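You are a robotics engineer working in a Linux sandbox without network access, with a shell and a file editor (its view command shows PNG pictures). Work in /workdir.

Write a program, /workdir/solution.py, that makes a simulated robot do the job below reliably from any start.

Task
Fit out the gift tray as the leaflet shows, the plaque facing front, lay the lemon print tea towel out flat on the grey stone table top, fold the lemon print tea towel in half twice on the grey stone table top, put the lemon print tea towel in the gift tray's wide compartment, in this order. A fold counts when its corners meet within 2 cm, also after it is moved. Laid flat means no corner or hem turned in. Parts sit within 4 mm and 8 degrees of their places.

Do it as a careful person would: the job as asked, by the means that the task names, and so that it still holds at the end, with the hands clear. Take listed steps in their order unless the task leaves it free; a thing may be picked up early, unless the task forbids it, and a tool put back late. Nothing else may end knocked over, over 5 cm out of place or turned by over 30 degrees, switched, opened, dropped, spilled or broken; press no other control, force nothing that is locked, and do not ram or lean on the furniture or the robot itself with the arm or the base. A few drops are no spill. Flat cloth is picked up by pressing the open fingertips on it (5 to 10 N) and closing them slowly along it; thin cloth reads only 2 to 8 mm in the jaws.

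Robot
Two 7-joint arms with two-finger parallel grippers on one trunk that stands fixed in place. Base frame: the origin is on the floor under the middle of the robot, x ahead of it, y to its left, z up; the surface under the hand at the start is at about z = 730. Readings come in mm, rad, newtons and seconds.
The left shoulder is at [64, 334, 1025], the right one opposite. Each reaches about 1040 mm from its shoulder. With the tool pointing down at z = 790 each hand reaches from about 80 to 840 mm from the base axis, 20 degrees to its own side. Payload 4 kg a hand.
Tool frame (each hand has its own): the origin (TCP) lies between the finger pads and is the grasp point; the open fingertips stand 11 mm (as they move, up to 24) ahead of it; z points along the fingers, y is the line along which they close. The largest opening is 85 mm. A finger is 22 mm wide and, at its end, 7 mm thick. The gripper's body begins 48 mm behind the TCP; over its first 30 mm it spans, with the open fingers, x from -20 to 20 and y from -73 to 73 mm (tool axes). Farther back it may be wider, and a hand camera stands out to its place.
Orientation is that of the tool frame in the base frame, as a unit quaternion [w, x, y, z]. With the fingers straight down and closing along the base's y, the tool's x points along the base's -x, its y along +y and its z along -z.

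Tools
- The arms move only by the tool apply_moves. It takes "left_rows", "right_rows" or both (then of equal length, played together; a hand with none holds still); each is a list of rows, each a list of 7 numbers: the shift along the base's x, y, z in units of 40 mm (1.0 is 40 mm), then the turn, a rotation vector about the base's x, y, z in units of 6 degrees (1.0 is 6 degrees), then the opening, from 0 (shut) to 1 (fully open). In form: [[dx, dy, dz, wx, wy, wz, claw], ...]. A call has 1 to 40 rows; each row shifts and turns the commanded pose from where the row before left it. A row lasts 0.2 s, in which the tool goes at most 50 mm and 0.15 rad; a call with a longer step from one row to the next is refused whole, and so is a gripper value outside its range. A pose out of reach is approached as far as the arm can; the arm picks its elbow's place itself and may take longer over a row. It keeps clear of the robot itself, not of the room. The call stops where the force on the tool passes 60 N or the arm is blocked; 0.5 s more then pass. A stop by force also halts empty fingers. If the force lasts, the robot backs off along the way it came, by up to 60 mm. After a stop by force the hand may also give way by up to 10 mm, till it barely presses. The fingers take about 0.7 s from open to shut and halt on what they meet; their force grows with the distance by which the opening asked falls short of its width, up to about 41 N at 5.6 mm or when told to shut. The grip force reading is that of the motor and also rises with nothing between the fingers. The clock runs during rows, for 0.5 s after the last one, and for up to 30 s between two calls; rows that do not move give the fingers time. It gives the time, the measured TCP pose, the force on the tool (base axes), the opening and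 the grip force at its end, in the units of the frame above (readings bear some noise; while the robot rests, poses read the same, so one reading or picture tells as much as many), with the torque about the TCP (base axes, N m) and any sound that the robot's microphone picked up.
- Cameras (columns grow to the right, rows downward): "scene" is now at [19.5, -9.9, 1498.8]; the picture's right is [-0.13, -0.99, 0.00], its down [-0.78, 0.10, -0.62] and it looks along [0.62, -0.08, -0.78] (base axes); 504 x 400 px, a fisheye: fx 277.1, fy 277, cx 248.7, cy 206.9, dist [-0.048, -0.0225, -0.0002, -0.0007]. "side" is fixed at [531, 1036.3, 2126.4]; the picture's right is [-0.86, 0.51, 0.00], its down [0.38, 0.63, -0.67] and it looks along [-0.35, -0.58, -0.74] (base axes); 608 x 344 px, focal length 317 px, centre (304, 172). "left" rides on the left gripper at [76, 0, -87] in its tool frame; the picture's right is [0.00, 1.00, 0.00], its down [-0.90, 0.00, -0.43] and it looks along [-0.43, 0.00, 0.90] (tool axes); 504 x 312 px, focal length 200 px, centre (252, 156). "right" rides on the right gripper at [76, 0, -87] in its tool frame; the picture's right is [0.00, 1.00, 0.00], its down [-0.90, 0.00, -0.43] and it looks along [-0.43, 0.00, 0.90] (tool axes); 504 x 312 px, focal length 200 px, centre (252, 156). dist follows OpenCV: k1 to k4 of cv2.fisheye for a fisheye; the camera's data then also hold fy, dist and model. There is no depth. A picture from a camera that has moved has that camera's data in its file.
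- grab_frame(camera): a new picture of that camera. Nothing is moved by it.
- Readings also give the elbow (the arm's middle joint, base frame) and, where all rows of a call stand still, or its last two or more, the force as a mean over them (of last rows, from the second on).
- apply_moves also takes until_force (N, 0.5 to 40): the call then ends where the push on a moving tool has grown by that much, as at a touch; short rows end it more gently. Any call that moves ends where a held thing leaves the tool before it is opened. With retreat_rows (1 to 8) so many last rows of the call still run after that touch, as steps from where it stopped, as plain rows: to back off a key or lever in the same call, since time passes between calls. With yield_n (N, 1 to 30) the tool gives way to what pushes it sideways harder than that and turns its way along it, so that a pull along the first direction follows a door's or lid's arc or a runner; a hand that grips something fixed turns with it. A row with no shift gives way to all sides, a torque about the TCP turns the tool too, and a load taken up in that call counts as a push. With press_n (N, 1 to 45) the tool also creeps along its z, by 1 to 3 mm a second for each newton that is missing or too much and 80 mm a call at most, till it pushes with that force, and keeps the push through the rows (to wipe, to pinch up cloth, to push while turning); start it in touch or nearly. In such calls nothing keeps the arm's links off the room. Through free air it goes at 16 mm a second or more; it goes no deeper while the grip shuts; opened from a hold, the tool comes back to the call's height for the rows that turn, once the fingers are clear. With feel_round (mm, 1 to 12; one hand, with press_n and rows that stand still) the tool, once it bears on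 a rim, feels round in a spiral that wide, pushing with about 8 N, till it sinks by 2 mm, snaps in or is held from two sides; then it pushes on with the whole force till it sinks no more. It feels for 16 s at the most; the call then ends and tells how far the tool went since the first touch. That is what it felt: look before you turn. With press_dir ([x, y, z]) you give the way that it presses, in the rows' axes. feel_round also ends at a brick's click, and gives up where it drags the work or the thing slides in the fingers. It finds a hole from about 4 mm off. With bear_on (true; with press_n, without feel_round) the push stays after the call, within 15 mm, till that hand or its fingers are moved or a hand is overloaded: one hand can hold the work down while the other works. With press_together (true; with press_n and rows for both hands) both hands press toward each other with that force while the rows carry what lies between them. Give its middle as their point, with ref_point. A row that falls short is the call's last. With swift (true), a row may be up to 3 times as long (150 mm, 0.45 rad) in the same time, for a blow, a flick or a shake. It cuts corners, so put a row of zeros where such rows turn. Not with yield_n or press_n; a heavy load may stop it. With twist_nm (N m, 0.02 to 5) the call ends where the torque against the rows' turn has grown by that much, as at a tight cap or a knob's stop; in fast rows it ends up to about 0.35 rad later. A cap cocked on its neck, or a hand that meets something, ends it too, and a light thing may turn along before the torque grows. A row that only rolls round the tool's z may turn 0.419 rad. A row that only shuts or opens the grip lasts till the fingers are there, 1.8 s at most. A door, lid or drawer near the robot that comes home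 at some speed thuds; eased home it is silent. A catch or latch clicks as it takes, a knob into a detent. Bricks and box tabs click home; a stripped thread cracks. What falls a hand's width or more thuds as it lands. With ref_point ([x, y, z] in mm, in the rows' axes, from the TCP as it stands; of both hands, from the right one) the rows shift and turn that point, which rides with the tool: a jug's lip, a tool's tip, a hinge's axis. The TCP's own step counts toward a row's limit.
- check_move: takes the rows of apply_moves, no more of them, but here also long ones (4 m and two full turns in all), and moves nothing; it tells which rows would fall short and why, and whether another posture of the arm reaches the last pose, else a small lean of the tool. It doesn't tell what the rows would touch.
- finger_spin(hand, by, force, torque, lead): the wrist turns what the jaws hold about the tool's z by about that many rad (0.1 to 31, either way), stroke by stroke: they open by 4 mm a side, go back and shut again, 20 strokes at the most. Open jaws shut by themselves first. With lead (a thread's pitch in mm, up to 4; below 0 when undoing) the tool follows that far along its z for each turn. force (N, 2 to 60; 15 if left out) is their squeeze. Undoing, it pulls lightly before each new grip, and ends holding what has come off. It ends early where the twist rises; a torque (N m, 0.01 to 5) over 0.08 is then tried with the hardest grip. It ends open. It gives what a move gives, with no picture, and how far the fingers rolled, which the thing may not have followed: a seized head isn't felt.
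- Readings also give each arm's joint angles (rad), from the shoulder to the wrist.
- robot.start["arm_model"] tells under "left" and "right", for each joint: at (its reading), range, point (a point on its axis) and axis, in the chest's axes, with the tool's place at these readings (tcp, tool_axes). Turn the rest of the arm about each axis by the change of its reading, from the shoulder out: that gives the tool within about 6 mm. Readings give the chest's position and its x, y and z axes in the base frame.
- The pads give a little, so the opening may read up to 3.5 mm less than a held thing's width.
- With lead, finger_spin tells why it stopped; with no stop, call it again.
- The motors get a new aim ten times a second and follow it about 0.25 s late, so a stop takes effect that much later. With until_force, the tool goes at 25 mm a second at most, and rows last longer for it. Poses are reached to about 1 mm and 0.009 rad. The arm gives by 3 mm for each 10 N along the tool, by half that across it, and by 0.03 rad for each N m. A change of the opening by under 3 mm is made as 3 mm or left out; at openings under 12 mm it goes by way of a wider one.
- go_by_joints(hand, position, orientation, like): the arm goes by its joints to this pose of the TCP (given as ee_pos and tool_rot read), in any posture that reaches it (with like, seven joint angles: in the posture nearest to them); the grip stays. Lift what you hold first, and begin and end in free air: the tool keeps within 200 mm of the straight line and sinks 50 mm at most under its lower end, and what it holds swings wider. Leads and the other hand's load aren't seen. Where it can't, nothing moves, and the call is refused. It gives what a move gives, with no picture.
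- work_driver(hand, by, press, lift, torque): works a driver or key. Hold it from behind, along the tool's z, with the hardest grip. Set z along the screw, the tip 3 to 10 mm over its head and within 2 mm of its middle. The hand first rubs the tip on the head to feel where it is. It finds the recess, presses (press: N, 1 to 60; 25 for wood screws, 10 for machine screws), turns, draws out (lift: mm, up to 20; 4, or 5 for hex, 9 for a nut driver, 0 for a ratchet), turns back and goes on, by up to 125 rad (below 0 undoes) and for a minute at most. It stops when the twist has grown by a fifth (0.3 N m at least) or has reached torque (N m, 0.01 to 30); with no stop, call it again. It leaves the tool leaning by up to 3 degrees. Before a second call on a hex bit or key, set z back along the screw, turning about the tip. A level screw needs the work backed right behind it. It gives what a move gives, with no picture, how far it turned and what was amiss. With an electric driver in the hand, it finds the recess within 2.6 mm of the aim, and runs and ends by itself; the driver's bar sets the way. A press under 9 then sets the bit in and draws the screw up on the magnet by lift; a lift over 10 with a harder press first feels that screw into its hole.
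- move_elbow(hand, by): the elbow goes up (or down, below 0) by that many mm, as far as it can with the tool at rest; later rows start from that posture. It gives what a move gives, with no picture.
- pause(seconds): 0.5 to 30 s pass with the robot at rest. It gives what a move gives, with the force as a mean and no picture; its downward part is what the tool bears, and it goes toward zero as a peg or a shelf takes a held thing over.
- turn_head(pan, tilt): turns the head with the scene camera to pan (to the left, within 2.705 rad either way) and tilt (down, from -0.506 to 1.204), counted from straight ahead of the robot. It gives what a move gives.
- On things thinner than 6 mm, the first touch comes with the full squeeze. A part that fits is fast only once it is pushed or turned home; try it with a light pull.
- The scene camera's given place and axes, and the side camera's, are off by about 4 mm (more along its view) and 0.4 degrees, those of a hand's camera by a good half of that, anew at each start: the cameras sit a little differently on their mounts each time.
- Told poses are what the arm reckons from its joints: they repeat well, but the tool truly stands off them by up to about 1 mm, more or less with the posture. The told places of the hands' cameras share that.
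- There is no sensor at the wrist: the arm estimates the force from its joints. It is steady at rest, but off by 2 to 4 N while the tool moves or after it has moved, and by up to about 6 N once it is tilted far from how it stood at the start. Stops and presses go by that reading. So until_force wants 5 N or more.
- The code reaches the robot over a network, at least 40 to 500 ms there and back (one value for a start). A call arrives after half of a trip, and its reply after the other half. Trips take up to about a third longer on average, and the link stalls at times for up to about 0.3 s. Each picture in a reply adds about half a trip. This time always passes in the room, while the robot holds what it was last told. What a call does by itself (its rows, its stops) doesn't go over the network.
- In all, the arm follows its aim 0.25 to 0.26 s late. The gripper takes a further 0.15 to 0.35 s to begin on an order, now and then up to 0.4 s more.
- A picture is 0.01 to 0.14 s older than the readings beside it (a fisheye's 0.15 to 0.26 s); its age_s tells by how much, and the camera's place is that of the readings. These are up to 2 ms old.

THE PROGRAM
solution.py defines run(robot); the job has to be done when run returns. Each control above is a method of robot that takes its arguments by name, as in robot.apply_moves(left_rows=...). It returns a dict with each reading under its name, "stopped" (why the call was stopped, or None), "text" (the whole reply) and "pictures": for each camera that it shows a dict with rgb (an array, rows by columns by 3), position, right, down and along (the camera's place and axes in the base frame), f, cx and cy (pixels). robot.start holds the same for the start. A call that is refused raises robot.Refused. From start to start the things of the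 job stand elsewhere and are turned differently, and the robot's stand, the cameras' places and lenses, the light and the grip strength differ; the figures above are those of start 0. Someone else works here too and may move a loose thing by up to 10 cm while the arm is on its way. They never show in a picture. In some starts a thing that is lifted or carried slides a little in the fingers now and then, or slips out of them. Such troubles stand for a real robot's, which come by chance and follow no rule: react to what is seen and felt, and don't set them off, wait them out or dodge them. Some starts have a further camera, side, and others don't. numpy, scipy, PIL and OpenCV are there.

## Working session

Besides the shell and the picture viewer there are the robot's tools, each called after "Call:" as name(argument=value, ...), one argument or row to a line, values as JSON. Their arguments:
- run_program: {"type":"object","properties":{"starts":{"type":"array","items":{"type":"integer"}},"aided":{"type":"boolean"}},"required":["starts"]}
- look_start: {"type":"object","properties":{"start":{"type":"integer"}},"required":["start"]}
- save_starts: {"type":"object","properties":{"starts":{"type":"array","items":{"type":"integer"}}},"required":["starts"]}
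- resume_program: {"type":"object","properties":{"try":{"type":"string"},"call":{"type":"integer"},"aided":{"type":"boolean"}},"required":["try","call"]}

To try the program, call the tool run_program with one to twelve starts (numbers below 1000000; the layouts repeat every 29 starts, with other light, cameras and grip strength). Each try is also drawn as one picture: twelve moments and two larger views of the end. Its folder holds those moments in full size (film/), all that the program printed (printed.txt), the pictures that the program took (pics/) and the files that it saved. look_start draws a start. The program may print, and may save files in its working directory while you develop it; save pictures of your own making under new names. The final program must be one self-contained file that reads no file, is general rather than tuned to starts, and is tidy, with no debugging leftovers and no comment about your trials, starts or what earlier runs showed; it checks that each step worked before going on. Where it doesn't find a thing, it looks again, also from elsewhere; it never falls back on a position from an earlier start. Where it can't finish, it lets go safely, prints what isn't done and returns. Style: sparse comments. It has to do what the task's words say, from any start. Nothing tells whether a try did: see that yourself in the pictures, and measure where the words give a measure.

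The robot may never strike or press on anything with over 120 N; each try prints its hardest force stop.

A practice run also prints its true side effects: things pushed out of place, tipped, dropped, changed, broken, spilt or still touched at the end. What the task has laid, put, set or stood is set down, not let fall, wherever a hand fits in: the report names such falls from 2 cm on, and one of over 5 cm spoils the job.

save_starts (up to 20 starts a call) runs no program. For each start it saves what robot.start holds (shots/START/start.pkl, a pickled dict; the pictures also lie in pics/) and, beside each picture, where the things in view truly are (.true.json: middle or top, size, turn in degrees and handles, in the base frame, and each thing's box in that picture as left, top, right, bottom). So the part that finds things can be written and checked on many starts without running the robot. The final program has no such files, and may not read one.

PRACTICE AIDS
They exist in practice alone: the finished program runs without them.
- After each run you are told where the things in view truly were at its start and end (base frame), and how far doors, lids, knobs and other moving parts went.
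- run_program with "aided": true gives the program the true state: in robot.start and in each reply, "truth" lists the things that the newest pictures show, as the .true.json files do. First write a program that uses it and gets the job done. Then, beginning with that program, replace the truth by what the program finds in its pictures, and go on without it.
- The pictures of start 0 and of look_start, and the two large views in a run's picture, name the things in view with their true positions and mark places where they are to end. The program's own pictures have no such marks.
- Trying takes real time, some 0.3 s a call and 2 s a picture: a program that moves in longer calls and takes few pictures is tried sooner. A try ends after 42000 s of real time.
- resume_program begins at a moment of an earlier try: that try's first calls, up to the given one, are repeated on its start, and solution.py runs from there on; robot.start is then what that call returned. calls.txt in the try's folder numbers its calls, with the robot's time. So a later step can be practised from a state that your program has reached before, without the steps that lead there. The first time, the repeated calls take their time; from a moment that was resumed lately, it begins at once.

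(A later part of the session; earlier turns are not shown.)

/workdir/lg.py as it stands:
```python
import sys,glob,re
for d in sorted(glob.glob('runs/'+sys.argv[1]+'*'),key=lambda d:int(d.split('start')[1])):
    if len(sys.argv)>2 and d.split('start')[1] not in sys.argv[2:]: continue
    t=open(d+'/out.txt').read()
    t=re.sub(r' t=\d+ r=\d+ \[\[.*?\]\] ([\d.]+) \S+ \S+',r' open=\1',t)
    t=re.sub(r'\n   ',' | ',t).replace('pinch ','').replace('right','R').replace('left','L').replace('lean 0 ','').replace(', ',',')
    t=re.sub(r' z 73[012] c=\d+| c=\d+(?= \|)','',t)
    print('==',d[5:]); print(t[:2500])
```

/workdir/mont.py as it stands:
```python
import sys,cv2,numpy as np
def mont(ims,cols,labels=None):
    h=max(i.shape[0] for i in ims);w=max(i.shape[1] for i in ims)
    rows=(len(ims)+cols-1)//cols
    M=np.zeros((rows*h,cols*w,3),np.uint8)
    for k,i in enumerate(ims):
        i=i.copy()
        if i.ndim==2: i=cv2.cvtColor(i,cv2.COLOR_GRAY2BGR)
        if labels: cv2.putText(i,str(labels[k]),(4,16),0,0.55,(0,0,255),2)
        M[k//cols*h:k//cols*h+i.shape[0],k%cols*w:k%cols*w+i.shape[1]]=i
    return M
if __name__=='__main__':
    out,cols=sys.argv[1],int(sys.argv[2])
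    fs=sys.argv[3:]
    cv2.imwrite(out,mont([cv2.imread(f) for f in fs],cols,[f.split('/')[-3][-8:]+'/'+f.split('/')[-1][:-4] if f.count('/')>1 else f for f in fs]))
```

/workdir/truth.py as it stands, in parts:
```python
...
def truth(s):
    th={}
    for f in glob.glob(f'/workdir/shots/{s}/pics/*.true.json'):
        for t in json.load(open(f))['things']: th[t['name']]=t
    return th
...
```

```bash
cd /workdir && cat src/t_cloth.py src/u_towel.py
```

```text
LONG, SHORT = 450.0, 320.0
HEM = 13.0
STITCH = 3.0


def left_of(d):
    return np.cross(UP, d)


def unburnt(pic):
    """The picture with what is too bright for the camera counted as very bright."""
    colour = pic["colour"].copy()
    burnt = pic["rgb"][..., :2].min(-1) >= 249
    colour[burnt] *= np.maximum(1.35 / colour[burnt, :1], 1)
    return dict(pic, colour=colour)


def near(mask, pixels_off):
    return cv2.distanceTransform((~mask).astype(np.uint8), cv2.DIST_L2, 5) <= pixels_off


def cloth_mask(colour, usable, step):
    """The towel and its stripe. Where glare takes the cream away, cloth is what is lighter than the table nearby."""
    light, yellow, red = tints(colour, 0.7)
    cream = opened((yellow > 0.13) & (red < 0.045) & (light > 0.3) & usable, 1)
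    lemon = opened((yellow > 0.45) & (red < 0.03 + 0.08 * yellow) & usable, 1)
    bare = (usable & ~near(cream | (yellow < -0.16), 35 / step) & (light > 0.6)).astype(np.float32)
    ground = cv2.GaussianBlur(colour[..., 0] * bare, (0, 0), 25 / step) + 1e-4
    ground /= cv2.GaussianBlur(bare, (0, 0), 25 / step) + 1e-4
    bright = (colour[..., 0] > 1.13 * np.maximum(ground, 1)) & usable
    around = cv2.morphologyEx(colour[..., 0], cv2.MORPH_CLOSE, disc(9 / step))
    stripe = (yellow < 0.03) & (colour[..., 0] < 0.72 * around) & closed(cream | bright, 9 / step)
    stripe |= (yellow < -0.2) & usable & near(cream | bright, 7 / step)
    glare = bright & (near(stripe, 11 / step) | near(lemon, 24 / step))
    parts = [b for b in blobs(closed(cream | stripe | lemon | glare, 2)) if (b & lemon).sum() > 300 / step ** 2]
    if not parts:
        raise Trouble("the towel is not in view")
    mask = opened(ndimage.binary_fill_holes(parts[0]), 2)
    return mask, stripe & mask


def outline_of(sheet, mask):
    """Evenly spaced points round a mask, with the mask to their left."""
    rim = max(cv2.findContours(mask.astype(np.uint8), cv2.RETR_EXTERNAL, cv2.CHAIN_APPROX_NONE)[0], key=len)
    line = sheet.point(ndimage.gaussian_filter1d(rim[:, 0, ::-1].astype(float), 1.5, axis=0, mode="wrap"))
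    if np.cross(line, np.roll(line, -1, 0))[:, 2].sum() < 0:
        line = line[::-1]
    line = np.vstack([line, line[:1]])
    arc = np.r_[0, np.cumsum(np.linalg.norm(np.diff(line, axis=0), axis=1))]
    return np.stack([np.interp(np.arange(0, arc[-1], STITCH), arc, line[:, i]) for i in range(3)], 1)


class Nook:
    """A point of the outline with the ways onward and back from it; true for a corner of the towel itself."""

    def __init__(self, index, tip, onward, back, true):
        self.index, self.tip, self.onward, self.back, self.true = index, tip, onward, back, true
        self.inward = unit(onward + back + 0.2 * left_of(onward - back))


class Side:
    """A stretch of hem on the outline, with the cloth to its left."""

    def __init__(self, first, last, length):
        self.first, self.last, self.length = first, last, length
        self.corners = first.true + last.true
        self.short = length < SHORT + 25 and self.corners == 2


class Cloth:
    """The towel as it shows from above: its outline, where that is a hem with its blue stripe, and its corners."""

    def __init__(self, sheet, colour, seen, allowed):
        self.sheet, self.colour, self.seen = sheet, colour, seen
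        self.mask, self.stripe = cloth_mask(colour, seen & allowed, sheet.step)
        self.area = self.mask.sum() * sheet.step ** 2
        self.middle = sheet.points[self.mask].mean(0)
        self.depth = cv2.distanceTransform(self.mask.astype(np.uint8), cv2.DIST_L2, 5) * sheet.step
        self.outline = outline_of(sheet, self.mask)
        way = unit(self.shifted(4) - self.shifted(-4))
        inside = self.outline + np.arange(5, 22, 1.5)[:, None, None] * left_of(way)
        striped = sheet.sample(self.stripe, inside).max(0) > 0.4
        self.hemmed = ndimage.uniform_filter1d(striped.astype(float), 11, mode="wrap") > 0.55
        a, b = unit(self.outline - self.shifted(-13)), unit(self.shifted(13) - self.outline)
        self.bend = np.degrees(np.arctan2(np.cross(a, b)[:, 2], (a * b).sum(1)))
        peaks = (self.bend > 52) & (self.bend == ndimage.maximum_filter1d(self.bend, 41, mode="wrap"))
        self.tips = [self.nook_at(k, True) for k in np.flatnonzero(peaks)]
        self.corners = [nook for nook in self.tips if nook.true]

    def shifted(self, count):
        return np.roll(self.outline, -count, 0)

    def nook_at(self, k, peak=False):
        n, runs = len(self.outline), (np.arange(3, 24), -np.arange(3, 24))
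        ways = [unit(self.outline[(k + run[15:]) % n].mean(0) - self.outline[(k + run[:5]) % n].mean(0)) for run in runs]
        true = peak and min(self.hemmed[(k + run) % n].mean() for run in runs) > 0.7
        return Nook(k, self.outline[k], *ways, bool(true))

    def nook(self, score):
        """The tip at the point of the outline that scores highest."""
        k = int(np.argmax(score))
        tip = min(self.tips, key=lambda nook: norm(nook.tip - self.outline[k]), default=None)
        return tip if tip and norm(tip.tip - self.outline[k]) < 25 else self.nook_at(k)

    def sides(self):
        """The hems that run from a corner to the next one, or as far as they show."""
        n, found = len(self.outline), []
        for corner in self.corners:
            for sense in (1, -1):
                ahead = (corner.index + sense * np.arange(8, int(1.05 * LONG / STITCH))) % n
                ends = ~self.hemmed[ahead] | (self.bend[ahead] < -45) | np.isin(ahead, [t.index for t in self.tips])
                if ends.any():
                    k = ahead[ends.argmax()]
                    end = self.nook(np.arange(n) == k)
                    if sense > 0 or not end.true:
                        pair = (corner, end)[::sense]
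                        found.append(Side(*pair, (pair[1].index - pair[0].index) % n * STITCH))
        return [side for side in found if side.length > 220 and norm(side.last.tip - side.first.tip) > 0.8 * side.length]

    def room_for(self, nook, closing, opening, margin=2.0):
        """The point nearest to a tip at which both open fingertips stand on the cloth, or None."""
        grid = np.stack(np.meshgrid(np.arange(-90, 91, 2.0), np.arange(-90, 91, 2.0), [0.0]), -1).reshape(-1, 3)
        feet = np.array([s * (opening / 2 + 6) * closing + t * 9 * left_of(closing) for s in (-1, 1) for t in (-1, 1)])
        depth = self.sheet.sample(self.depth, nook.tip + grid[:, None] + feet).min(1)
        far = np.where(depth > margin, np.linalg.norm(grid, axis=1), np.inf)
        return nook.tip + grid[far.argmin()] if far.min() < np.inf else None

    def box(self):
        """The least rectangle round the outline: its frame, with y the axis nearer to the base's y, and its size."""
        middle, size, angle = cv2.minAreaRect(self.outline[:, :2].astype(np.float32))
        quarters = int(round(angle / 90))
        return Place(at(middle, self.middle[2]), angle - 90 * quarters), np.roll(size, quarters)

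    def blunt(self, corner):
        """How far a corner stays behind the point where its two hems would meet."""
        n = len(self.outline)
        a, b = (self.outline[(corner.index + run) % n].mean(0) for run in (np.arange(8, 24), -np.arange(8, 24)))
        normals = np.array([left_of(corner.onward), left_of(corner.back)])[:, :2]
        meet = np.linalg.lstsq(normals, [normals[0] @ a[:2], normals[1] @ b[:2]], rcond=None)[0]
        return float((corner.tip[:2] - meet) @ corner.inward[:2])

    def lies_flat(self):
        if len(self.corners) != 4 or self.hemmed.mean() < 0.98 or self.area < 0.92 * LONG * SHORT:
            return False
        sides = sorted(norm(a.tip - b.tip) for a, b in zip(self.corners, self.corners[1:] + self.corners[:1]))
        return min(np.divide(sides, [SHORT, SHORT, LONG, LONG])) > 0.9 and max(map(self.blunt, self.corners)) < 10


TIP = 23.0
PINCH = 46.0
DOWN = [0, 0, -1]


def other(h):
    return HANDS[h == "left"]


class Hold:
    """A way to pinch the towel at a tip, from where the hem that is to be held runs off along a way."""

    def __init__(self, nook, way, cost, pose, yaw, point, opening):
        self.nook, self.cost, self.pose, self.yaw, self.point, self.opening = nook, cost, pose, yaw, point, opening
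        closing = direction(yaw + 90)
        self.slide = opening / 2 * np.clip(2 * closing @ nook.inward, -1, 1)
        self.grasp = point + self.slide * closing
        self.inset = (self.grasp - nook.tip) @ way
        self.twist = yaw - heading(way)


class Laundry(Seer):
    """Spreads the towel."""

    bed = wide = deep = None
    opening, smooth, unslide = PINCH, 4, 1

    def best_bed(self, depth, width, turns):
        """The place where the spread towel has most room and both hands reach it."""
        a, b = np.meshgrid(np.linspace(-0.5, 0.5, 13), np.linspace(-0.5, 0.5, 13))
        rim = np.stack([a * depth, b * width, 0 * a + 2], -1)[np.maximum(abs(a), abs(b)) > 0.49]
        u, v = np.meshgrid(np.arange(depth / 2 + 20, 351, 10.0), np.arange(-120, 121, 5.0))
        middles, best = self.table.out(np.stack([u, v, 0 * u], -1).reshape(-1, 3)), (-np.inf, None)
        for yaw in self.table.yaw + np.arange(-turns, turns + 1, 5):
            R = turn(UP, yaw)
            score = np.minimum(self.room(middles[:, None] + rim @ R.T).min(1), 25)
            for h, side in zip(HANDS, (1, -1)):
                far = middles + R @ [depth / 2, side * width / 2, 0] - self.arm[h].shoulder
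                score -= np.maximum(np.linalg.norm(far[:, :2], axis=1) - 690, 0) ** 2 / 2500
            score -= abs(yaw - self.table.yaw) / 10 + np.abs(u.ravel() - 230) / 40 + np.abs(v.ravel()) / 100
            best = max(best, (score.max(), Place(middles[score.argmax()], yaw)), key=lambda o: o[0])
        return best[1]

    def choose_beds(self):
        self.bed = self.wide = self.best_bed(SHORT, LONG, 25)
        self.deep = self.best_bed(LONG, SHORT, 35)

    def wait(self, h):
        """Holds a hand up beside the bed, over the table."""
        spot = self.table.out([300, 330 if h == "left" else -300, 300])
        self.travel(h, *self.holding(h, spot, self.arm[h].azimuth(spot)), self.floor() + 200, JAW)

    def cloth_seen(self, h, target, distance, yaws, whole=True):
        """Looks at the towel from above; from further places too if the whole is wanted and some is not clear."""
        sheet = Sheet(self.table, (-40, -440), (620, 440), 1.5)
        allowed = (self.room(sheet.points + 2 * UP) > 0) | (self.table.into(sheet.points)[..., 0] < 1)
        pics, cloth = [], None
        for attempt in range(4):
            pics.append(unburnt(self.look(h, target, distance, yaws)))
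            try:
                cloth = Cloth(sheet, *sheet.draw(pics, 3), allowed)
            except Trouble:
                target = self.bed.out([0, 220 * (-1) ** attempt, 0])
                continue
            rim = near(cloth.mask, 4) & (cloth.depth < 6)
            hidden = rim & (~cloth.seen | (sheet.glare(cloth.colour) > 1.17) & (attempt == 0))
            if hidden.sum() < 25 or not whole:
                break
            target = self.table.into(sheet.points[blobs(hidden)[0]].mean(0))
            target = self.table.out(np.clip(target, [130, -220, 0], [450, 160, 0]))
        if cloth is None:
            raise Trouble("the towel is not found")
        return cloth

    def survey(self, target=None, distance=440.0):
        self.wait("left")
        yaws = self.bed.yaw + np.array([90, -90, 60, -60, 0] if self.bed is self.deep else [0, -15, 15])
        return self.cloth_seen("right", self.bed.origin if target is None else target, distance, yaws)

    def holding(self, h, tip, yaw, lean=(0, 0, 0), level=False):
        """The pose with the fingertips at a point; level keeps both tips equally high."""
        R = joined(yaw, lean)
        p, R = self.arm[h].eased(tip, R, TIP, R[:, 1] if level else None, 50 if level else 76)
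        if not level and tip[2] < self.floor() + 12:
            even = self.holding(h, tip, yaw, R[:, 1] * (R[:, 1] @ lean), True)
            if self.arm[h].strain(*even) < 0.8:
                return even
        low = p[2] + TIP * R[2, 2] - 11 * abs(R[2, 0]) - 7 * abs(R[2, 1]) - self.floor()
        return p + max(0, -low) * UP, R

    def pinch_cost(self, h, tip, yaw, opening=PINCH, lean=(0, 0, 0)):
        p, R = self.holding(h, at(tip, self.floor()), yaw, lean, level=True)
        if R[2, 0] < -0.5:
            return np.inf, (p, R)
        return self.cost(h, p, R, opening, room=15) + 3 * (1 + R[2, 2]), (p, R)

    def aside(self, tip, neighbour):
        """The lean that takes a hand away from the other one where they work close together."""
        line = at(neighbour - tip, 0)
        return np.cross(unit(line), UP) * np.radians(np.clip((250 - norm(line)) / 5, 0, 26))

    def pinch(self, h, pose, opening=PINCH, slide=0.0, force=7.0):
        """Pinches the cloth under this pose, sliding along the jaws' line; gives the thickness between the jaws."""
        p, R = pose
        self.travel(h, p + 28 * UP, R, self.floor() + 110, opening)
        self.touch(h, p - 14 * UP)
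        p, shift = at(p, self.aim[h][0][2]), -slide * R[:, 1]
        rows = [(p + min(1.3 * t, 1) * shift, R, (1 - t) * opening / JAW) for t in np.linspace(0, 1, 6)]
        self.play({h: rows + rows[-1:] * 2}, press_n=force, press_dir=DOWN)
        return self.width(h)

    def let_go(self, hands, opening=PINCH, holds=None):
        """Opens at the table and lifts clear; given the holds, it strokes their ridges out as it opens."""
        even = [h for h in hands if holds and self.smooth and abs(self.aim[h][1][2, 1]) < 0.05]
        if even:
            rows = {h: [(self.aim[h][0] + slid * self.unslide * holds[h].slide * self.aim[h][1][:, 1], self.aim[h][1], t * opening / JAW)
                        for t, slid in zip((0, 0, 0, 0.33, 0.67, 1, 1, 1), (0, 0, 0, 0, 0.2, 0.5, 0.8, 1))] for h in even}
            self.play(rows, press_n=self.smooth, press_dir=DOWN)
        if len(even) < len(hands):
            self.grip([h for h in hands if h not in even], opening, rows=2)
        self.move({h: [(self.aim[h][0] + rise * UP, None) for rise in (15, 90)] for h in hands}, step=25)

    def posed(self, ways):
        if len(ways) == 1:
            return {h: [self.holding(h, *stop) for stop in way] for h, way in ways.items()}
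        return {h: [self.holding(h, tip, yaw, self.aside(tip, far)) for (tip, yaw), (far, _) in zip(ways[h], ways[other(h)])]
                for h in HANDS}

    def carry(self, ways, step=30.0):
        """Moves fingertips that hold cloth through lists of (point, yaw)."""
        stopped = self.move(self.posed(ways), step=step)
        if stopped and "left the tool" in stopped or min(self.width(h) for h in ways) < 0.4:
            raise Slipped("the towel slips out of the fingers")
        if stopped:
            raise Trouble("the arms do not get through with the towel: " + stopped)

    def tip(self, h):
        p, R = self.aim[h]
        return p + TIP * R[:, 2]

    def drape(self, end, hang, lead=45.0):
        """(ahead, height) for fingertips that lay down what hangs this far under them and stop at end."""
        start = end - hang - lead
        return [(start, hang + 22), (start + 0.8 * lead, hang - 22), (end - 0.5 * hang, 0.48 * hang), (end - 45, 36),
                (end - 12, 14), (end, 5)]

    def swing(self, h, p, yaw, q, wanted):
        """The turn from one yaw at p toward another at q that the wrist can make."""
        here, there = self.arm[h].azimuth(p), self.arm[h].azimuth(q)
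        return np.clip(wrap(wanted - there), -140, 140) - wrap(yaw - here) + there - here

    def two_hand_ways(self, tips, yaws, twists, span, lay, path):
        """From the pinches up to the hang and down along the path; twists are the yaws from the line to the other hand."""
        line, middle = tips["left"] - tips["right"], (tips["left"] + tips["right"]) / 2
        now = wrap(heading(line) - 90)
        then = wrap(lay.yaw) if abs(wrap(lay.yaw)) < 90 else wrap(lay.yaw + 180)
        top, ways = lay.out([path[0][0], 0, path[0][1]]), {h: [] for h in HANDS}
        stops = [(middle + t * (top - middle), t, rise) for t, rise in ((0, 0.2), (0.25, 0.55), (0.5, 0.8), (0.75, 0.95))]
        for centre, t, rise in stops + [(lay.out([ahead, 0, height]), 1, 1) for ahead, height in path]:
            for h, side in zip(HANDS, (1, -1)):
                z = centre[2] if t == 1 else tips[h][2] + rise * (top[2] - tips[h][2])
                width = norm(line[:2]) + t * t * (span - norm(line[:2]))
                goal = lay.out([path[-1][0], 0, 0]) + side * span / 2 * direction(90 + then)
                yaw = yaws[h] + t * self.swing(h, tips[h], yaws[h], goal, then - 90 * side + twists[h])
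                ways[h].append((at(centre + side * width / 2 * direction(90 + now + t * (then - now)), z), yaw))
        return ways

    def way_cost(self, ways):
        poses = self.posed(ways)
        cost = max(self.cost(h, p, R, 10, room=15) + 1 + R[2, 2] for h in ways for p, R in poses[h])
        if len(ways) > 1 and cost < np.inf:
            gap = min(self.apart(dict(zip(ways, pair))) for pair in zip(*poses.values()))
            cost += np.inf if gap < 12 else max(0, 1 - gap / 50)
        return cost

    def holds(self, h, cloth, nook, way, opening=None, margin=2.0):
        """The ways for a hand to pinch at a tip, the best first; the jaws should close along the given way."""
        opening, found = opening or self.opening, []
        for skew in (0, -12, 12, -25, 25, 90, 75, 105, -40, 40, 60, 120):
            closing = heading(way) + skew
            point = cloth.room_for(nook, direction(closing), opening, margin)
            for yaw in (closing + 90, closing - 90) if point is not None else ():
                first = wrap(yaw - self.arm[h].azimuth(point))
                last = wrap(yaw - heading(way) + (-90 if h == "left" else 90) - self.arm[h].azimuth(self.wide.origin))
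                cost, pose = self.pinch_cost(h, point, yaw, opening)
                cost += min(abs(skew) / 30, 2) + norm(point - nook.tip) / 40
                cost += (max(abs(first), abs(last)) / 150) ** 4 + abs(first - last) / 200
                if cost < np.inf:
                    found.append(Hold(nook, way, cost, pose, yaw, point, opening))
        return sorted(found, key=lambda hold: hold.cost)

    def take(self, h, hold, force=7.0):
        """Pinches; where the jaws hold too little it lets go again. Tells whether they hold."""
        if self.pinch(h, hold.pose, hold.opening, hold.slide, force) >= 1.5:
            return True
        self.let_go([h], hold.opening)
        return False

    def take_seen(self, h, target, score, hem=True):
        """With the other hand holding the towel, looks for the tip that scores highest and pinches it."""
        misses = 0
        for attempt in range(4):
            self.solids["arm"] = [spheres(*self.arm[other(h)].balls(*self.pose(other(h)), 10))]
            try:
                cloth = self.cloth_seen(h, target, 300, None, whole=False)
                nook = cloth.nook(score(cloth.outline))
                toward = unit(at(self.tip(other(h)) - nook.tip, 0))
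                edges = sorted((nook.onward, nook.back), key=lambda edge: -edge @ toward)
                holds = self.holds(h, cloth, nook, edges[misses == 1 and not hem], self.opening + 7 * misses, 2 + 3 * misses)
            finally:
                del self.solids["arm"]
            if cloth.sheet.sample(ndimage.binary_erosion(cloth.seen, iterations=8), nook.tip) > 0.5:
                if not holds:
                    break
                hold = holds[0]
                hold.slide *= 1 - 0.5 * (misses > 0)
                if not hem:
                    hold.twist = hold.yaw - heading(nook.inward)
                if self.take(h, hold, 7 + 3 * (misses > 0)):
                    return hold
                misses += 1
            target = nook.tip + 50 * nook.inward
        raise Trouble("no hold on a corner of the towel")

    def first_hold(self, cloth):
        """A corner or a hem on the outline, far from the middle of the heap."""
        far = np.linalg.norm(cloth.outline - cloth.middle, axis=1)
        nooks = cloth.tips + [cloth.nook_at(k) for k in np.flatnonzero(cloth.hemmed & (abs(cloth.bend) < 25))[::12]]
        worths = [far[nook.index] / 40 + 2 * cloth.hemmed[nook.index] + nook.true for nook in nooks]
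        found = []
        for k in np.argsort(worths)[::-1][:5]:
            for way, sense in ((nooks[k].onward, 1), (nooks[k].back, -1)):
                hem = cloth.hemmed[(nooks[k].index + sense * np.arange(20)) % len(far)].mean()
                found += [(hold.cost - worths[k] - hem, hold) for hold in self.holds("right", cloth, nooks[k], way, 54, 4)[:1]]
        if not found:
            raise Trouble("no hold on the towel")
        hold = min(found, key=lambda o: o[0])[1]
        hold.twist = hold.yaw - heading(hold.nook.inward)
        return hold

    def laying(self, tips, yaws, holds, span, bed, sense, path=None):
        """The ways for hands that lay the hanging towel on a bed, moving away from the robot (sense 1) or toward it."""
        hang = (LONG if bed is self.deep else SHORT) - 12
        lay = Place(bed.origin, bed.yaw + 90 - 90 * sense)
        return self.two_hand_ways(tips, yaws, {h: holds[h].twist for h in HANDS}, span, lay, path or self.drape(hang / 2 - 4, hang))

    def lay(self, holds, span, bed, sense, path=None):
        self.bed = bed
        self.carry(self.laying({h: self.tip(h) for h in HANDS}, {h: split(self.aim[h][1])[0] for h in HANDS},
                               holds, span, bed, sense, path))

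    def open_up(self, cloth):
        """From a heap: the lowest point of the hanging towel is a corner; hung from both holds, so is the lowest again."""
        holds, self.bed = {"right": self.first_hold(cloth)}, self.wide
        if not self.take("right", holds["right"]):
            return
        a, b = self.bed.out([-70, 175, 0]), self.bed.out([70, -215, 0])
        p, yaw = self.tip("right"), holds["right"].yaw
        swing = self.swing("right", p, yaw, b, self.bed.yaw + 90 + holds["right"].twist)
        way = [(p, 230, 0), (a, 560, 0.5), (a, 500, 0.5), (a + 0.25 * (b - a), 410, 0.6), (b, 190, 1)]
        self.carry({"right": [(at(q, self.floor() + z), yaw + t * swing) for q, z, t in way]}, 36)
        holds["left"] = self.take_seen("left", a + 0.25 * (b - a), lambda rim: rim @ unit(a - b), hem=False)
        span = min(norm(self.tip("left") - self.tip("right")), 440)
        self.lay(holds, span, self.wide, 1, self.drape(150, 270, 60)[:-1])
        self.let_go(["right"])
        trailing = lambda rim: self.wide.into(rim) @ [-1, -0.25, 0]
        holds["right"] = self.take_seen("right", self.wide.out([-60, -40, 0]), trailing)
        apart = norm(self.tip("left") - holds["right"].nook.tip) + norm(holds["left"].grasp - holds["left"].nook.tip)
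        span = min(norm(self.tip("left") - self.tip("right")) + 10, LONG - 100)
        self.lay(holds, span, self.deep if apart < SHORT + 25 else self.wide, -1)
        self.let_go(HANDS, holds=holds)

    def plans(self, cloth):
        """The ways to hang the towel from one of its hems and lay it down anew, the best first."""
        found = []
        for side in cloth.sides():
            bed = self.deep if side.short else self.wide
            ends = [(side.first, side.first.onward), (side.last, side.last.back)]
            for sense in (1, -1):
                ends = ends[::-1]
                if ends[0][0].tip[1] < ends[1][0].tip[1] - 0.55 * side.length:
                    continue
                options = [self.holds(h, cloth, *end)[:2] for h, end in zip(HANDS, ends)]
                for pair in ((a, b) for a in options[0] for b in options[1]):
                    holds = dict(zip(HANDS, pair))
                    whole = (SHORT if side.short else LONG) if side.corners == 2 else 0
                    length = np.clip(whole - 6, norm(side.first.tip - side.last.tip), side.length + 25)
                    span = length - pair[0].inset - pair[1].inset
                    cost = self.way_cost(self.laying({h: holds[h].grasp for h in HANDS}, {h: holds[h].yaw for h in HANDS},
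                                                     holds, span, bed, sense))
                    if self.apart({h: holds[h].pose for h in HANDS}) < 20:
                        continue
                    cost += (pair[0].cost + pair[1].cost) / 2 - 6 * side.corners - side.length / 60
                    cost += sum(max(cloth.blunt(nook), 3) for nook, _ in ends if nook.true) / 5
                    found.append((cost, holds, span, bed, sense))
        return sorted((plan for plan in found if plan[0] < np.inf), key=lambda plan: plan[0])

    def shake_out(self, holds, span, bed, sense):
        if not self.take("right", holds["right"]):
            return
        if not self.take("left", holds["left"]):
            nook, inset = holds["left"].nook, holds["left"].inset
            nearest = lambda rim: -rim @ nook.inward - np.linalg.norm(rim - nook.tip, axis=1) / 2
            holds["left"] = self.take_seen("left", nook.tip + 50 * nook.inward, nearest)
            span += inset - holds["left"].inset
        self.lay(holds, span, bed, sense)
        self.let_go(HANDS, holds=holds)

    def spread(self, tries=12):
        for attempt in range(tries):
            cloth = self.survey()
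            if cloth.lies_flat():
                return cloth
            try:
                plans = self.plans(cloth) if cloth.area > 0.4 * LONG * SHORT else []
                if plans:
                    self.shake_out(*plans[0][1:])
                else:
                    self.open_up(cloth)
            except Trouble:
                self.put_down()
        raise Trouble("the towel does not come to lie flat")

    def put_down(self):
        """Sets down on the bed whatever cloth a hand still holds."""
        for h in HANDS:
            self.aim[h] = self.pose(h)
        holding = [h for h in HANDS if 0.4 < self.width(h) < 20]
        for h in HANDS:
            if h not in holding:
                self.wait(h)
        if holding:
            spots = {h: self.wide.out([0, side * 130 * (len(holding) - 1), 20]) for h, side in zip(HANDS, (1, -1))}
            ways = {h: [(at(spots[h], max(self.tip(h)[2], self.floor() + 150)), split(self.aim[h][1])[0])] for h in holding}
            self.move(self.posed({h: way + [(spots[h], way[0][1])] for h, way in ways.items()}), step=30)
            self.let_go(holding)
        self.bed = self.wide
```

```bash
cd /workdir && cat src/v_fold.py exp_head.py x1.py dev.py fake.py lib.py truth.py cm.py sim/sp.py
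```

```text
class Folder(Laundry):
    """Folds the spread towel: lifted along its middle line, the halves hang evenly and are laid down together."""

    def fold_plans(self, frame, size, axis, opening, single=False):
        """Ways to lift the ridge that runs along this axis of the frame, and to lay the halves to either side."""
        ridge, found = frame.R[:, axis], []
        reach, hang = size[axis] / 2 - 16, size[1 - axis] / 2 - opening / 2
        for end in (1,) if single else (1, -1):
            tips = {"right": frame.origin} if single else \
                {h: frame.origin + side * end * reach * ridge for h, side in zip(HANDS, (1, -1))}
            if not single and end * ridge[1] < -0.55:
                continue
            yaws, poses, cost = {}, {}, 0
            for h in tips:
                lean = (0, 0, 0) if single else self.aside(tips[h], tips[other(h)])
                options = [(*self.pinch_cost(h, tips[h], yaw, opening, lean), yaw) for yaw in heading(ridge) + np.array([0, 180])]
                inward = lambda o: 0 if single or reach > 130 else 2 * (direction(o[2]) @ (tips[other(h)] - tips[h]) > 0)
                price, poses[h], yaws[h] = min(options, key=lambda o: o[0] + inward(o))
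                cost += price
            for sense in (1, -1):
                lay = Place(frame.origin, heading(ridge) + 90 * sense)
                path = [(0, 0.5 * hang), (-10, hang + 10)] + self.drape(hang / 2 - opening / 4, hang)
                ways = {h: [(tips[h] + lay.R @ [ahead, 0, height], yaws[h]) for ahead, height in path] for h in tips}
                found.append((cost + self.way_cost(ways) + 0.3 * lay.R[0, 0], poses, ways, lay))
        return sorted((plan for plan in found if plan[0] < np.inf), key=lambda plan: plan[0])

    def fold(self, frame, size, axis, opening, single=False, least=1.5):
        plans = self.fold_plans(frame, size, axis, opening, single)
        if not plans:
            raise Trouble("the hands do not reach the fold")
        _, poses, ways, lay = plans[0]
        for h in sorted(poses, reverse=True):
            if self.pinch(h, poses[h], opening, force=8) < least:
                self.let_go([o for o in poses if self.width(o) < 20], opening)
                return None
        self.carry(ways, 22)
        self.let_go(list(poses), 26)
        return lay
import time,pickle
LOG=[]
_call=Rig.call
OUT=open('out.txt','w')
def P(*a): print(*a,file=OUT,flush=True)
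def call(self,name,**a):
    t=time.time(); r=_call(self,name,**a)
    LOG.append((name,a,{k:v for k,v in r.items() if k!='pictures'},time.time()-t))
    if name=='grab_frame': pickle.dump(LOG,open('log.pkl','wb'))
    odd=[l[:170] for l in r['text'].split('\n') if 'short' in l or ('stopped' in l and 'as was asked' not in l)]
    if odd and name!='check_move': P('  !',len(LOG),odd)
    return r
Rig.call=call
def thing(g,n):
    for t in g.now['truth']:
        if n in t['name']: return t
def tw(g): return thing(g,'towel')
def cor(g): return np.array(tw(g)['own_corners'])
T0=time.time()
def say(g,m):
    P('%s c=%d t=%.0f r=%.0f'%(m,len(LOG),g.now['time'],time.time()-T0),(g.table.into(cor(g))).round().astype(int).tolist(),tw(g)['lies_open'],g.width('left'),g.width('right'))
def show_cloth(c,extra=()):
    im=np.clip(c.colour*150,0,255).astype(np.uint8)[...,::-1].copy(); im[~c.seen]//=3
    ix=lambda p:tuple(int(v) for v in np.round(c.sheet.index(p)[::-1]))
    for p,h in zip(c.outline,c.hemmed):
        if not h: cv2.circle(im,ix(p),1,(255,0,255),-1)
    for n in c.tips: cv2.circle(im,ix(n.tip),7,(0,0,255) if n.true else (255,255,255),2)
    for p in extra: cv2.drawMarker(im,ix(np.array(p)),(0,0,0),cv2.MARKER_TILTED_CROSS,9,1)
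    return im
def calls():
    return len(LOG)
class Dev(Folder):
    n=0; im=None
    def save(s):
        cv2.imwrite('cloth_%02d.png'%s.n,s.im[::-1,::-1])
    def cloth_seen(s,*a,**k):
        c=super().cloth_seen(*a,**k); s.n+=1; s.last=c; s.im=show_cloth(c,cor(s)); s.save()
        q=c.corners; say(s,'S%d%s a=%.2f n=%d'%(s.n,a[0][0],c.area/LONG/SHORT,len(q))+(' %s %s hem=%.2f'%([round(norm(a.tip-b.tip)) for a,b in zip(q,q[1:]+q[:1])],[round(c.blunt(k)) for k in q],c.hemmed.mean()) if len(q)==4 else ''))
        return c
    def pinch(s,h,pose,*a,**k):
        if s.im is not None:
            tip=pose[0]+TIP*pose[1][:,2]; ix=lambda p:tuple(int(v) for v in np.round(s.last.sheet.index(p)[::-1]))
            o=(a[0] if a else PINCH)/2+3
            for e in (o,-o): cv2.line(s.im,ix(tip+e*pose[1][:,1]-11*unit(at(pose[1][:,0],0))),ix(tip+e*pose[1][:,1]+11*unit(at(pose[1][:,0],0))),(255,0,0) if h=='left' else (0,0,0),3)
            s.save()
        w=super().pinch(h,pose,*a,**k); P('   pinch',h,w,'lean %.0f'%np.degrees(norm(split(pose[1])[1])),'z %.0f'%(s.pos(h)[2]+TIP*s.rot(h)[2,2]),'c=%d'%calls()); return w
    def carry(s,ways,*a,**k):
        try: super().carry(ways,*a,**k)
        except Trouble as e: P('   carry failed',e); raise
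        finally: P('   carried',[s.width(h) for h in ways],'span %.0f'%norm(s.tip('left')-s.tip('right')) if len(ways)>1 else '')
    def shake_out(s,holds,span,bed,sense):
        P('   shake',{1:'away',-1:'toward'}[sense],'deep' if bed is s.deep else 'wide',[int(holds[h].nook.true) for h in HANDS]); super().shake_out(holds,span,bed,sense)
    def put_down(s):
        import traceback; P('   put_down',traceback.format_exc().split('\n')[-2][11:]); super().put_down()
def truth_solids(g):
    for n,k,top in (('wooden gift tray','tray',36),('cup board','board',55),('gift tray leaflet','leaflet',265)):
        o=thing(g,n)
        if k=='board' and o is None: continue
        if o is None: g.solids.setdefault(k,[box(g.table,(500,-590,0),(780,-60,265))]); continue
        sz=np.array(o['size']); pl=Place(at(o['centre'],730),o['yaw'])
        g.solids[k]=[box(pl,(-sz[0]/2,-sz[1]/2,-50),(sz[0]/2,sz[1]/2,top))]
def setup(robot,cls=Dev):
    g=cls(robot); g.reply=robot.start
    T=thing(g,'table'); yaw=T['yaw']-90
    g.table=Place(at(T['top'],730)-390*direction(yaw),yaw)
    g.solids['room']=[box(g.table,(-2000,-1500,-800),(2000,-590,2000))]
    g.key=abs(int(T['top'][1])); truth_solids(g)
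    return g
def guarded(f):
    def run(robot):
        try: f(robot)
        except Exception:
            import traceback; P(traceback.format_exc()[-350:])
        pickle.dump(LOG,open('log.pkl','wb'))
    return run
def gaps(g):
    c=cor(g)[:,:2]; return [round(norm(c[i]-c[j])) for i,j in ((0,3),(1,2),(0,1),(2,3),(0,2),(1,3))]
@guarded
def run(robot):
    g=setup(robot)
    g.unslide=g.key%2; g.opening=(46,52)[g.key//2%2]
    g.frame('scene'); truth_solids(g); g.choose_beds(); P('key',g.key,'unslide',g.unslide,g.opening,'beds',[(g.table.into(b.origin)[:2].round().tolist(),round(b.yaw-g.table.yaw)) for b in (g.wide,g.deep)])
    cloth=g.spread(7)
    P('FLAT')
    frame,size=cloth.box()
    for k in range(2):
        if g.fold(frame,size,1,50): break
    P('FOLD1',gaps(g))
    cloth=g.survey(); frame,size=cloth.box(); P('   size',size.round(),gaps(g))
    op=(50,64,78)[g.key%3]
    single=g.key//3%3>0 or not g.fold_plans(frame,size,0,op)
    g.fold(frame,size,0,op,single); P('FOLD2',op,single,gaps(g))
    cloth=g.survey(distance=300); P('   size',cloth.box()[1].round(),gaps(g))
from lib import *
class Fake:
    def __init__(s,st): s.start=st
def world(s):
    t=truth(s); g=Mover(Fake(start(s)))
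    T=t['grey stone table top']; yaw=T['yaw']-90
    g.table=Place(at(T['top'],730)-390*direction(yaw),yaw)
    g.solids['room']=[box(g.table,(-2000,-1500,-800),(2000,-590,2000))]
    for n,k in (('wooden gift tray','tray'),('cup board','board'),('gift tray leaflet','leaflet')):
        if n not in t: print(s,"no",k); g.solids[k]=[box(g.table,(3000,0,0),(3001,1,1))]; continue
        o=t[n]; sz=np.array(o['size']); pl=Place(at(o['centre'],730),o['yaw'])
        g.solids[k]=[box(pl,(-sz[0]/2,-sz[1]/2,-50),(sz[0]/2,sz[1]/2,sz[2]))]
    return g,t
def quat(R):
    x,y,z,w=Rotation.from_matrix(R).as_quat(); return [w,x,y,z]
def replay(run,cls=None):
    """yields (g, camera, prepared pic, file) for the pictures of a logged run"""
    import re
    s=int(run.split('start')[1].rstrip('/'))%29
    g0,t=world(s); g=(cls or Seer)(Fake(start(s))); g.table=g0.table; g.solids=g0.solids
    L=pickle.load(open(run+'/log.pkl','rb'))
    fs=sorted(f for f in glob.glob(run+'/pics/*.png') if '/000_' not in f)
    k=0
    for name,a,r,_ in L:
        g.now.update(r)
        if name=='grab_frame':
            f=fs[k]; k+=1
            yield g,a['camera'],g.prepared(a['camera'],loadpic(f)),f
def u8(c): return np.clip(c*150,0,255).astype(np.uint8)[::-1,::-1,::-1].copy()
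def show_cloth(c,crop=True,extra=()):
    im=np.clip(c.colour*150,0,255).astype(np.uint8)[...,::-1].copy(); im[~c.seen]//=3
    e=cv2.morphologyEx(c.mask.astype(np.uint8),cv2.MORPH_GRADIENT,np.ones((2,2)))>0; im[e]=(255,0,255)
    ix=lambda p:np.round(c.sheet.index(p)[...,::-1]).astype(np.int32)
    for k,h in enumerate(c.hems):
        cv2.polylines(im,[ix(h.line)],False,[(0,0,255),(0,255,0),(255,255,0),(0,160,255),(255,255,255)][min(k,4)],1)
        p,d=along_line(h.line,h.length/2); cv2.line(im,tuple(map(int,ix(p))),tuple(map(int,ix(p+left_of(d)*min(h.side,1.5)*20))),(0,0,0),1)
    for n in c.corners: cv2.circle(im,tuple(map(int,ix(n.tip))),5,(0,0,255),1)
    for p in extra: cv2.drawMarker(im,tuple(map(int,ix(np.array(p)))),(0,0,0),cv2.MARKER_TILTED_CROSS,8)
    if crop:
        w=crop if crop is not True else 300; m=ix(c.middle); im=cv2.getRectSubPix(im,(w,w),(float(m[0]),float(m[1])))
    return im[::-1,::-1].copy()
"""kinematic stand-in for the robot, to catch errors before a real try"""
import sys,os,runpy,numpy as np,cv2,time
from scipy.spatial.transform import Rotation
import lib
from truth import truth,start
class Refused(Exception): pass
class Bot:
    Refused=Refused
    def __init__(b,s,shape):
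        b.start=dict(start(s)); t=truth(s); b.start['truth']=list(t.values()); b.now={k:v for k,v in b.start.items() if k!='pictures'}; b.t=0; b.shape=shape
        T=t['grey stone table top']; y=T['yaw']-90; b.table=lib.Place(lib.at(T['top'],730)-390*lib.direction(y),y)
        b.arm={h:lib.Arm(h,b.start) for h in lib.HANDS}; b.worst=0
    def pose(b,h):
        w,x,y,z=b.now[h+'_tool_rot']; return np.array(b.now[h+'_ee_pos'],float),Rotation.from_quat([x,y,z,w]).as_matrix()
    def reply(b,**k): b.now['time']=b.t; return dict(b.now,**{'text':'','stopped':None,'pictures':{},**k})
    def apply_moves(b,**a):
        stop=None
        for h in lib.HANDS:
            rows=a.get(h+'_rows')
            if not rows: continue
            p,R=b.pose(h); assert len(rows)<=40
            for r in rows:
                r=np.array(r); assert np.linalg.norm(r[:3])*40<=50.01 and np.linalg.norm(r[3:6])*6<=8.6,r
                p=p+r[:3]*40; R=Rotation.from_rotvec(np.radians(r[3:6]*6)).as_matrix()@R
                s=b.arm[h].strain(p,R)
                if s>1.25 and b.t>6: print('   strain',h,round(float(s),1),b.table.into(p).round(),round(lib.split(R)[0]),round(np.degrees(lib.norm(lib.split(R)[1]))))
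            if 'until_force' in a: p=p+[0,0,14]; stop='touch'
            x,y,z,w=Rotation.from_matrix(R).as_quat(); b.now[h+'_ee_pos']=p.tolist(); b.now[h+'_tool_rot']=[w,x,y,z]
            b.now[h+'_gripper_width']=max(rows[-1][6]*85,2.7); b.now[h+'_elbow']=b.arm[h].elbow(p-310*R[:,2]).tolist(); n=len(rows)
        b.t+=n*.2+.5
        return b.reply(stopped=stop)
    def move_elbow(b,**a): return b.reply()
    def turn_head(b,**a): return b.reply()
    def pause(b,**a): return b.reply()
    def grab_frame(b,camera):
        pic=dict(b.start['pictures'][camera])
        if camera in lib.HANDS:
            p,R=b.pose(camera); pic.update(position=p+R@lib.CAMERA_AT,right=R[:,1],down=R@lib.unit([-.9,0,-.43]),along=R@lib.unit([-.43,0,.9]))
            q=b.table.into(lib.on_level(pic,lib.pixels(pic),733)); im=np.full(pic['rgb'].shape,160,np.uint8)
            c,half=b.shape(b); d=np.minimum(half[0]-abs(q[...,0]-c[0]),half[1]-abs(q[...,1]-c[1]))
            im[d>0]=(240,235,185); im[abs(d-13)<3]=(60,70,150); im[(d>30)&(np.hypot(q[...,0]%70-35,q[...,1]%70-35)<13)]=(230,210,40); pic['rgb']=cv2.GaussianBlur(im,(0,0),.6)
        return b.reply(pictures={camera:pic})
if __name__=='__main__':
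    os.makedirs('/tmp/fk',exist_ok=True); os.chdir('/tmp/fk')
    def shape(b):
        if b.t<40: return (200,0),(90,150)
        if b.t<85: return (240,0),(155,205)
        return (240,0),((160,225) if b.t<135 else (80,225))
    for s in map(int,sys.argv[1:]):
        t=time.time(); b=Bot(s,shape); runpy.run_path('/workdir/solution.py')['run'](b); print('start',s,'sim',round(b.t),'cpu',round(time.time()-t,1))
        o=open('out.txt').read()
        if 'Error' in o or 'Trouble' in o or os.environ.get('V'): print(o[-int(os.environ.get('V',600)):])
import glob,json,pickle,os,sys
exec(''.join(open(f).read() for f in sorted(glob.glob('/workdir/src/[a-y]_*.py'))))
from mont import mont
from truth import truth,start
def loadpic(f):
    p=json.load(open(f[:-4]+'.json'))
    p={k:(np.array(v,float) if isinstance(v,list) else v) for k,v in p.items()}
    p['rgb']=cv2.imread(f)[...,::-1].copy()
    return p
def lastrun(k=-1): return sorted(glob.glob('/workdir/runs/*'),key=lambda f:int(os.path.basename(f).split('_')[0]))[k]
def ortho(pic,c,half,res,z):
    a=np.arange(-half,half,res)
    X,Y=np.meshgrid(c[0]-a,c[1]-a,indexing='ij')
    uv=project(pic,np.stack([X,Y,X*0+z],-1)).astype(np.float32)
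    return cv2.remap(pic['rgb'],uv[...,0],uv[...,1],cv2.INTER_CUBIC)[...,::-1].copy()
import json,glob,pickle,os
def truth(s):
    th={}
    for f in glob.glob(f'/workdir/shots/{s}/pics/*.true.json'):
        for t in json.load(open(f))['things']: th[t['name']]=t
    return th
def start(s): return pickle.load(open(f'/workdir/shots/{s}/start.pkl','rb'))
import sys,glob,cv2,numpy as np
from mont import mont
run,scale,cols=sys.argv[1],float(sys.argv[2]),int(sys.argv[3]); ims=[];lab=[]
for s in sys.argv[4:]:
    s,_,sel=s.partition(':')
    fs=sorted(glob.glob(f'runs/{run}_start{s}/cloth_*.png'))
    if sel: fs=[f for f in fs if int(f[-6:-4]) in eval('['+sel+']')]
    for k in range(len(fs) if sel else -(-len(fs)//cols)*cols):
        im=cv2.imread(fs[k])[40:,90:-90] if k<len(fs) else np.zeros((400,407,3),np.uint8)
        ims.append(cv2.resize(im,None,fx=scale,fy=scale,interpolation=cv2.INTER_AREA)); lab.append(f'{s}/{fs[k][-6:-4]}' if k<len(fs) else '')
cv2.imwrite('v/b.png',mont(ims,cols,lab))
import mujoco,time,numpy as np,sys
def model(nx=19,ny=14,dt=0.002,solver='CG',it=30,young=3e4,integ='implicitfast',selfc='auto'):
    return f'''<mujoco><option timestep="{dt}" solver="{solver}" iterations="{it}" tolerance="1e-6" integrator="{integ}" jacobian="sparse" viscosity="0" density="1.2"/>
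<size memory="80M"/>
<worldbody><geom type="plane" size="1 1 .1" friction="0.5"/>
<flexcomp name="t" type="grid" dim="2" count="{nx} {ny} 1" spacing="{.45/(nx-1)} {.32/(ny-1)} .01" mass="0.04" radius="0.001" pos="0 0 .25" euler="80 20 0">
<edge equality="true" damping="0.001" solref="0.004 1"/><contact selfcollide="{selfc}" internal="false" solref="0.004 1" friction="0.5" condim="3"/>
<elasticity young="{young}" poisson="0" thickness="0.001" elastic2d="bend" damping="0"/></flexcomp></worldbody></mujoco>'''
for kw in ({},{'solver':'Newton','it':5},{'nx':16,'ny':12},{'nx':16,'ny':12,'integ':'Euler'},{'nx':16,'ny':12,'selfc':'bvh'},{'nx':16,'ny':12,'selfc':'sap'}):
    try:
        m=mujoco.MjModel.from_xml_string(model(**kw)); d=mujoco.MjData(m); t=time.time(); n=int(1.0/m.opt.timestep)
        for i in range(n): mujoco.mj_step(m,d)
        print(kw,'%.1f s/s'%(time.time()-t),d.ncon,d.nefc,d.flexvert_xpos[:,2].max().round(3),d.solver_niter[0])
    except Exception as e: print(kw,e)
```

View /workdir/start0/pics/000_scene.png

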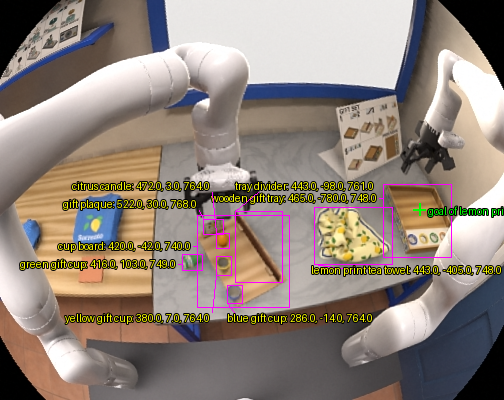

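```bash
cd /workdir && ls runs/011_start4 runs/011_start4/film && python lg.py 011 4 2>/dev/null | cut -c1-190 | head -60; python - <<'E'
from truth import *
t=truth(4); print(t['lemon print tea towel'])
E
python cm.py 011 0.6 6 4
```

```text
runs/011_start4:
calls.txt
cloth_01.png
cloth_02.png
cloth_03.png
cloth_04.png
cloth_05.png
cloth_06.png
cloth_07.png
cloth_08.png
cloth_09.png
cloth_10.png
cloth_11.png
cloth_12.png
cloth_13.png
film
film.png
log.pkl
out.txt
pics
printed.txt
solution.py

runs/011_start4/film:
00_0s.png
01_17s.png
02_43s.png
03_64s.png
04_92s.png
05_123s.png
06_158s.png
07_205s.png
08_266s.png
09_321s.png
10_407s.png
11_485s.png
== 011_start4
key 394 unslide 0 52 beds [([220.0,10.0],0),([295.0,70.0],15)]
S1r a=0.33 n=0 c=4 open=0.33 | R 4.0 z 734 | carried [3.5] 
S2l a=0.14 n=1 c=11 open=0.25 | L 3.2 lean 18 z 736 | carried [3.2,3.5] span 317
S3r a=0.28 n=0 c=19 open=0.33 | R 7.2 z 734 | carried [3.2,1.9] span 214
S4r a=0.54 n=1 c=32 open=0.55 | R 3.2 z 733 | carried [2.9] 
S5l a=0.30 n=1 c=39 open=0.39 | L 4.5 z 733 | carried [2.4,2.9] span 401
S6r a=0.44 n=0 c=47 open=0.53 | R 2.4 z 733 | carried [2.4,2.9] span 279
S7r a=0.65 n=0 c=58 open=0.65 | R 2.4 z 734 | carried [2.4] 
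S8l a=0.21 n=1 c=65 open=0.31 | L 3.2 lean 6 z 734 | carried [3.2,2.4] span 364
S9r a=0.43 n=1 c=73 open=0.53 | R 5.1 z 733 | carried [3.2,2.4] span 333
S10r a=0.78 n=2 c=85 open=0.78 | shake toward wide [1,1] | R 3.2 z 733 | L 6.4 z 733 | carried [2.4,3.2] span 328
S11r a=0.96 n=3 c=101 open=0.96 | shake toward wide [1,1] | R 6.1 z 733 | L 2.9 z 733 | carried [2.9,2.4] span 324
S12r a=0.89 n=2 c=115 open=0.88 | shake toward wide [1,1] | R 2.9 z 733 | L 3.2 z 733 | carried [3.2,2.9] span 329
S13r a=0.90 n=2 c=129 open=0.88 | shake toward wide [1,1] | R 3.2 z 733 | L 3.2 z 733 | carried [2.9,3.2] span 328
Traceback (most recent call last):
  File "solution.py",line 1150,in run |  try: f(robot) |       ~^^^^^^^
  File "solution.py",line 1162,in run |  cloth=g.spread(7)
  File "solution.py",line 1024,in spread |  raise Trouble("the towel does not come to lie flat")
<run_path>.Trouble: the towel does not come to lie flat


{'name': 'lemon print tea towel', 'centre': [402.0, -366.0, 748.0], 'corners': [[308.0, -303.0, 745.0], [322.0, -516.0, 741.0], [508.0, -435.0, 743.0], [464.0, -271.0, 737.0]], 'top_z': 797.0, 'own_corners': [[497.0, -335.0, 731.0], [353.0, -253.0, 731.0], [379.0, -492.0, 731.0], [528.0, -391.0, 737.0]], 'lies_open': 0.33, 'box': [0, 56, 141, 166]}
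```

```bash
cd /workdir && ls -la v/b.png
```

```text
-rw-r--r-- 1 agent agent 870892 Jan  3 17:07 v/b.png
```

View /workdir/v/b.png

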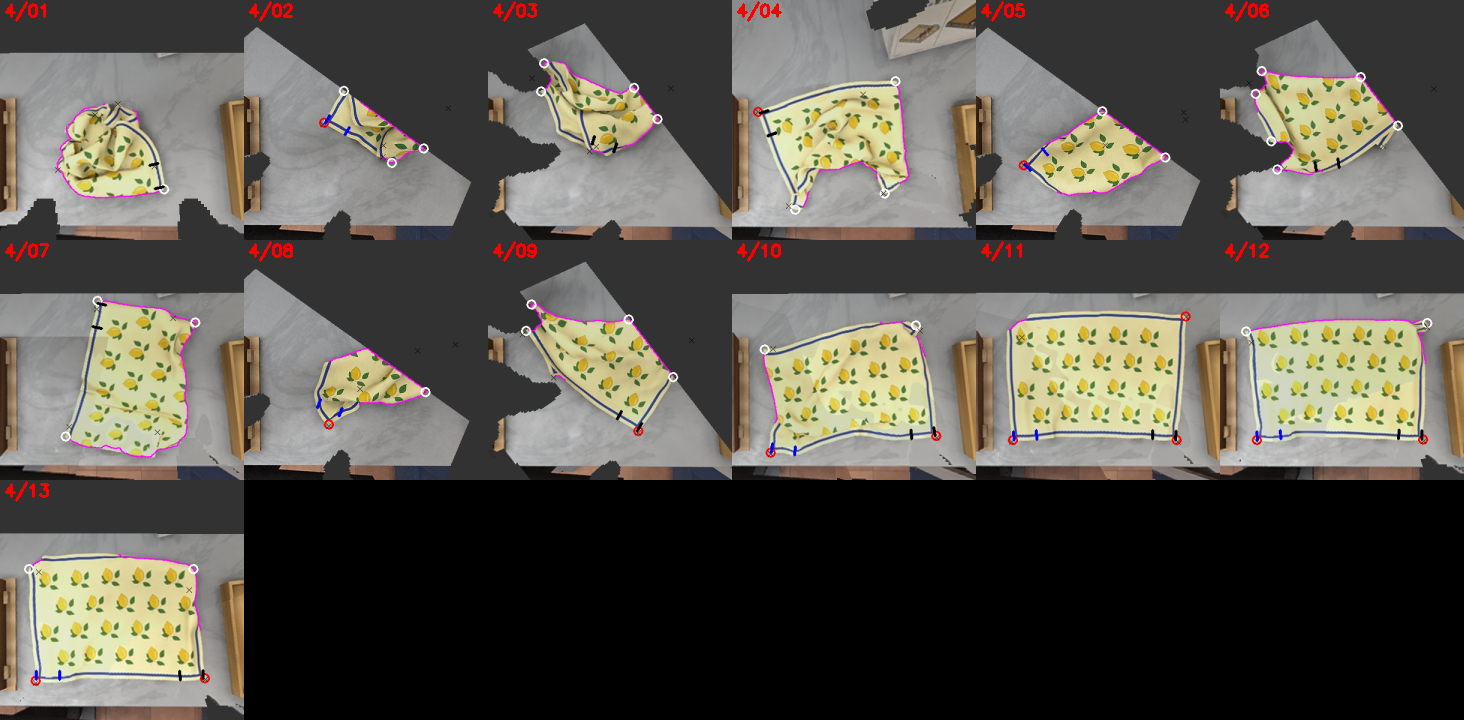

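```bash
cd /workdir && ls runs/011_start4/pics | grep png | tr '\n' ' '; python - <<'E'
import cv2,glob,numpy as np
from mont import mont
fs=sorted(glob.glob('runs/011_start4/pics/*.png'))
fs=[f for f in fs if '/000_' not in f]
ims=[cv2.resize(cv2.imread(f),None,fx=1.5,fy=1.5,interpolation=cv2.INTER_CUBIC) for f in (fs[2],fs[3],fs[9],fs[-3])]
cv2.imwrite('v/a.png',mont(ims,2,[f[-14:] for f in (fs[2],fs[3],fs[9],fs[-3])]))
E
```

```text
000_left.png 000_right.png 000_scene.png 000_side.png 001_scene.png 006_right.png 017_left.png 029_right.png 046_right.png 048_right.png 058_left.png 069_right.png 081_right.png 083_right.png 092_left.png 102_right.png 112_right.png 116_right.png 131_right.png 135_right.png 149_right.png 151_right.png 165_right.png 167_right.png 
```

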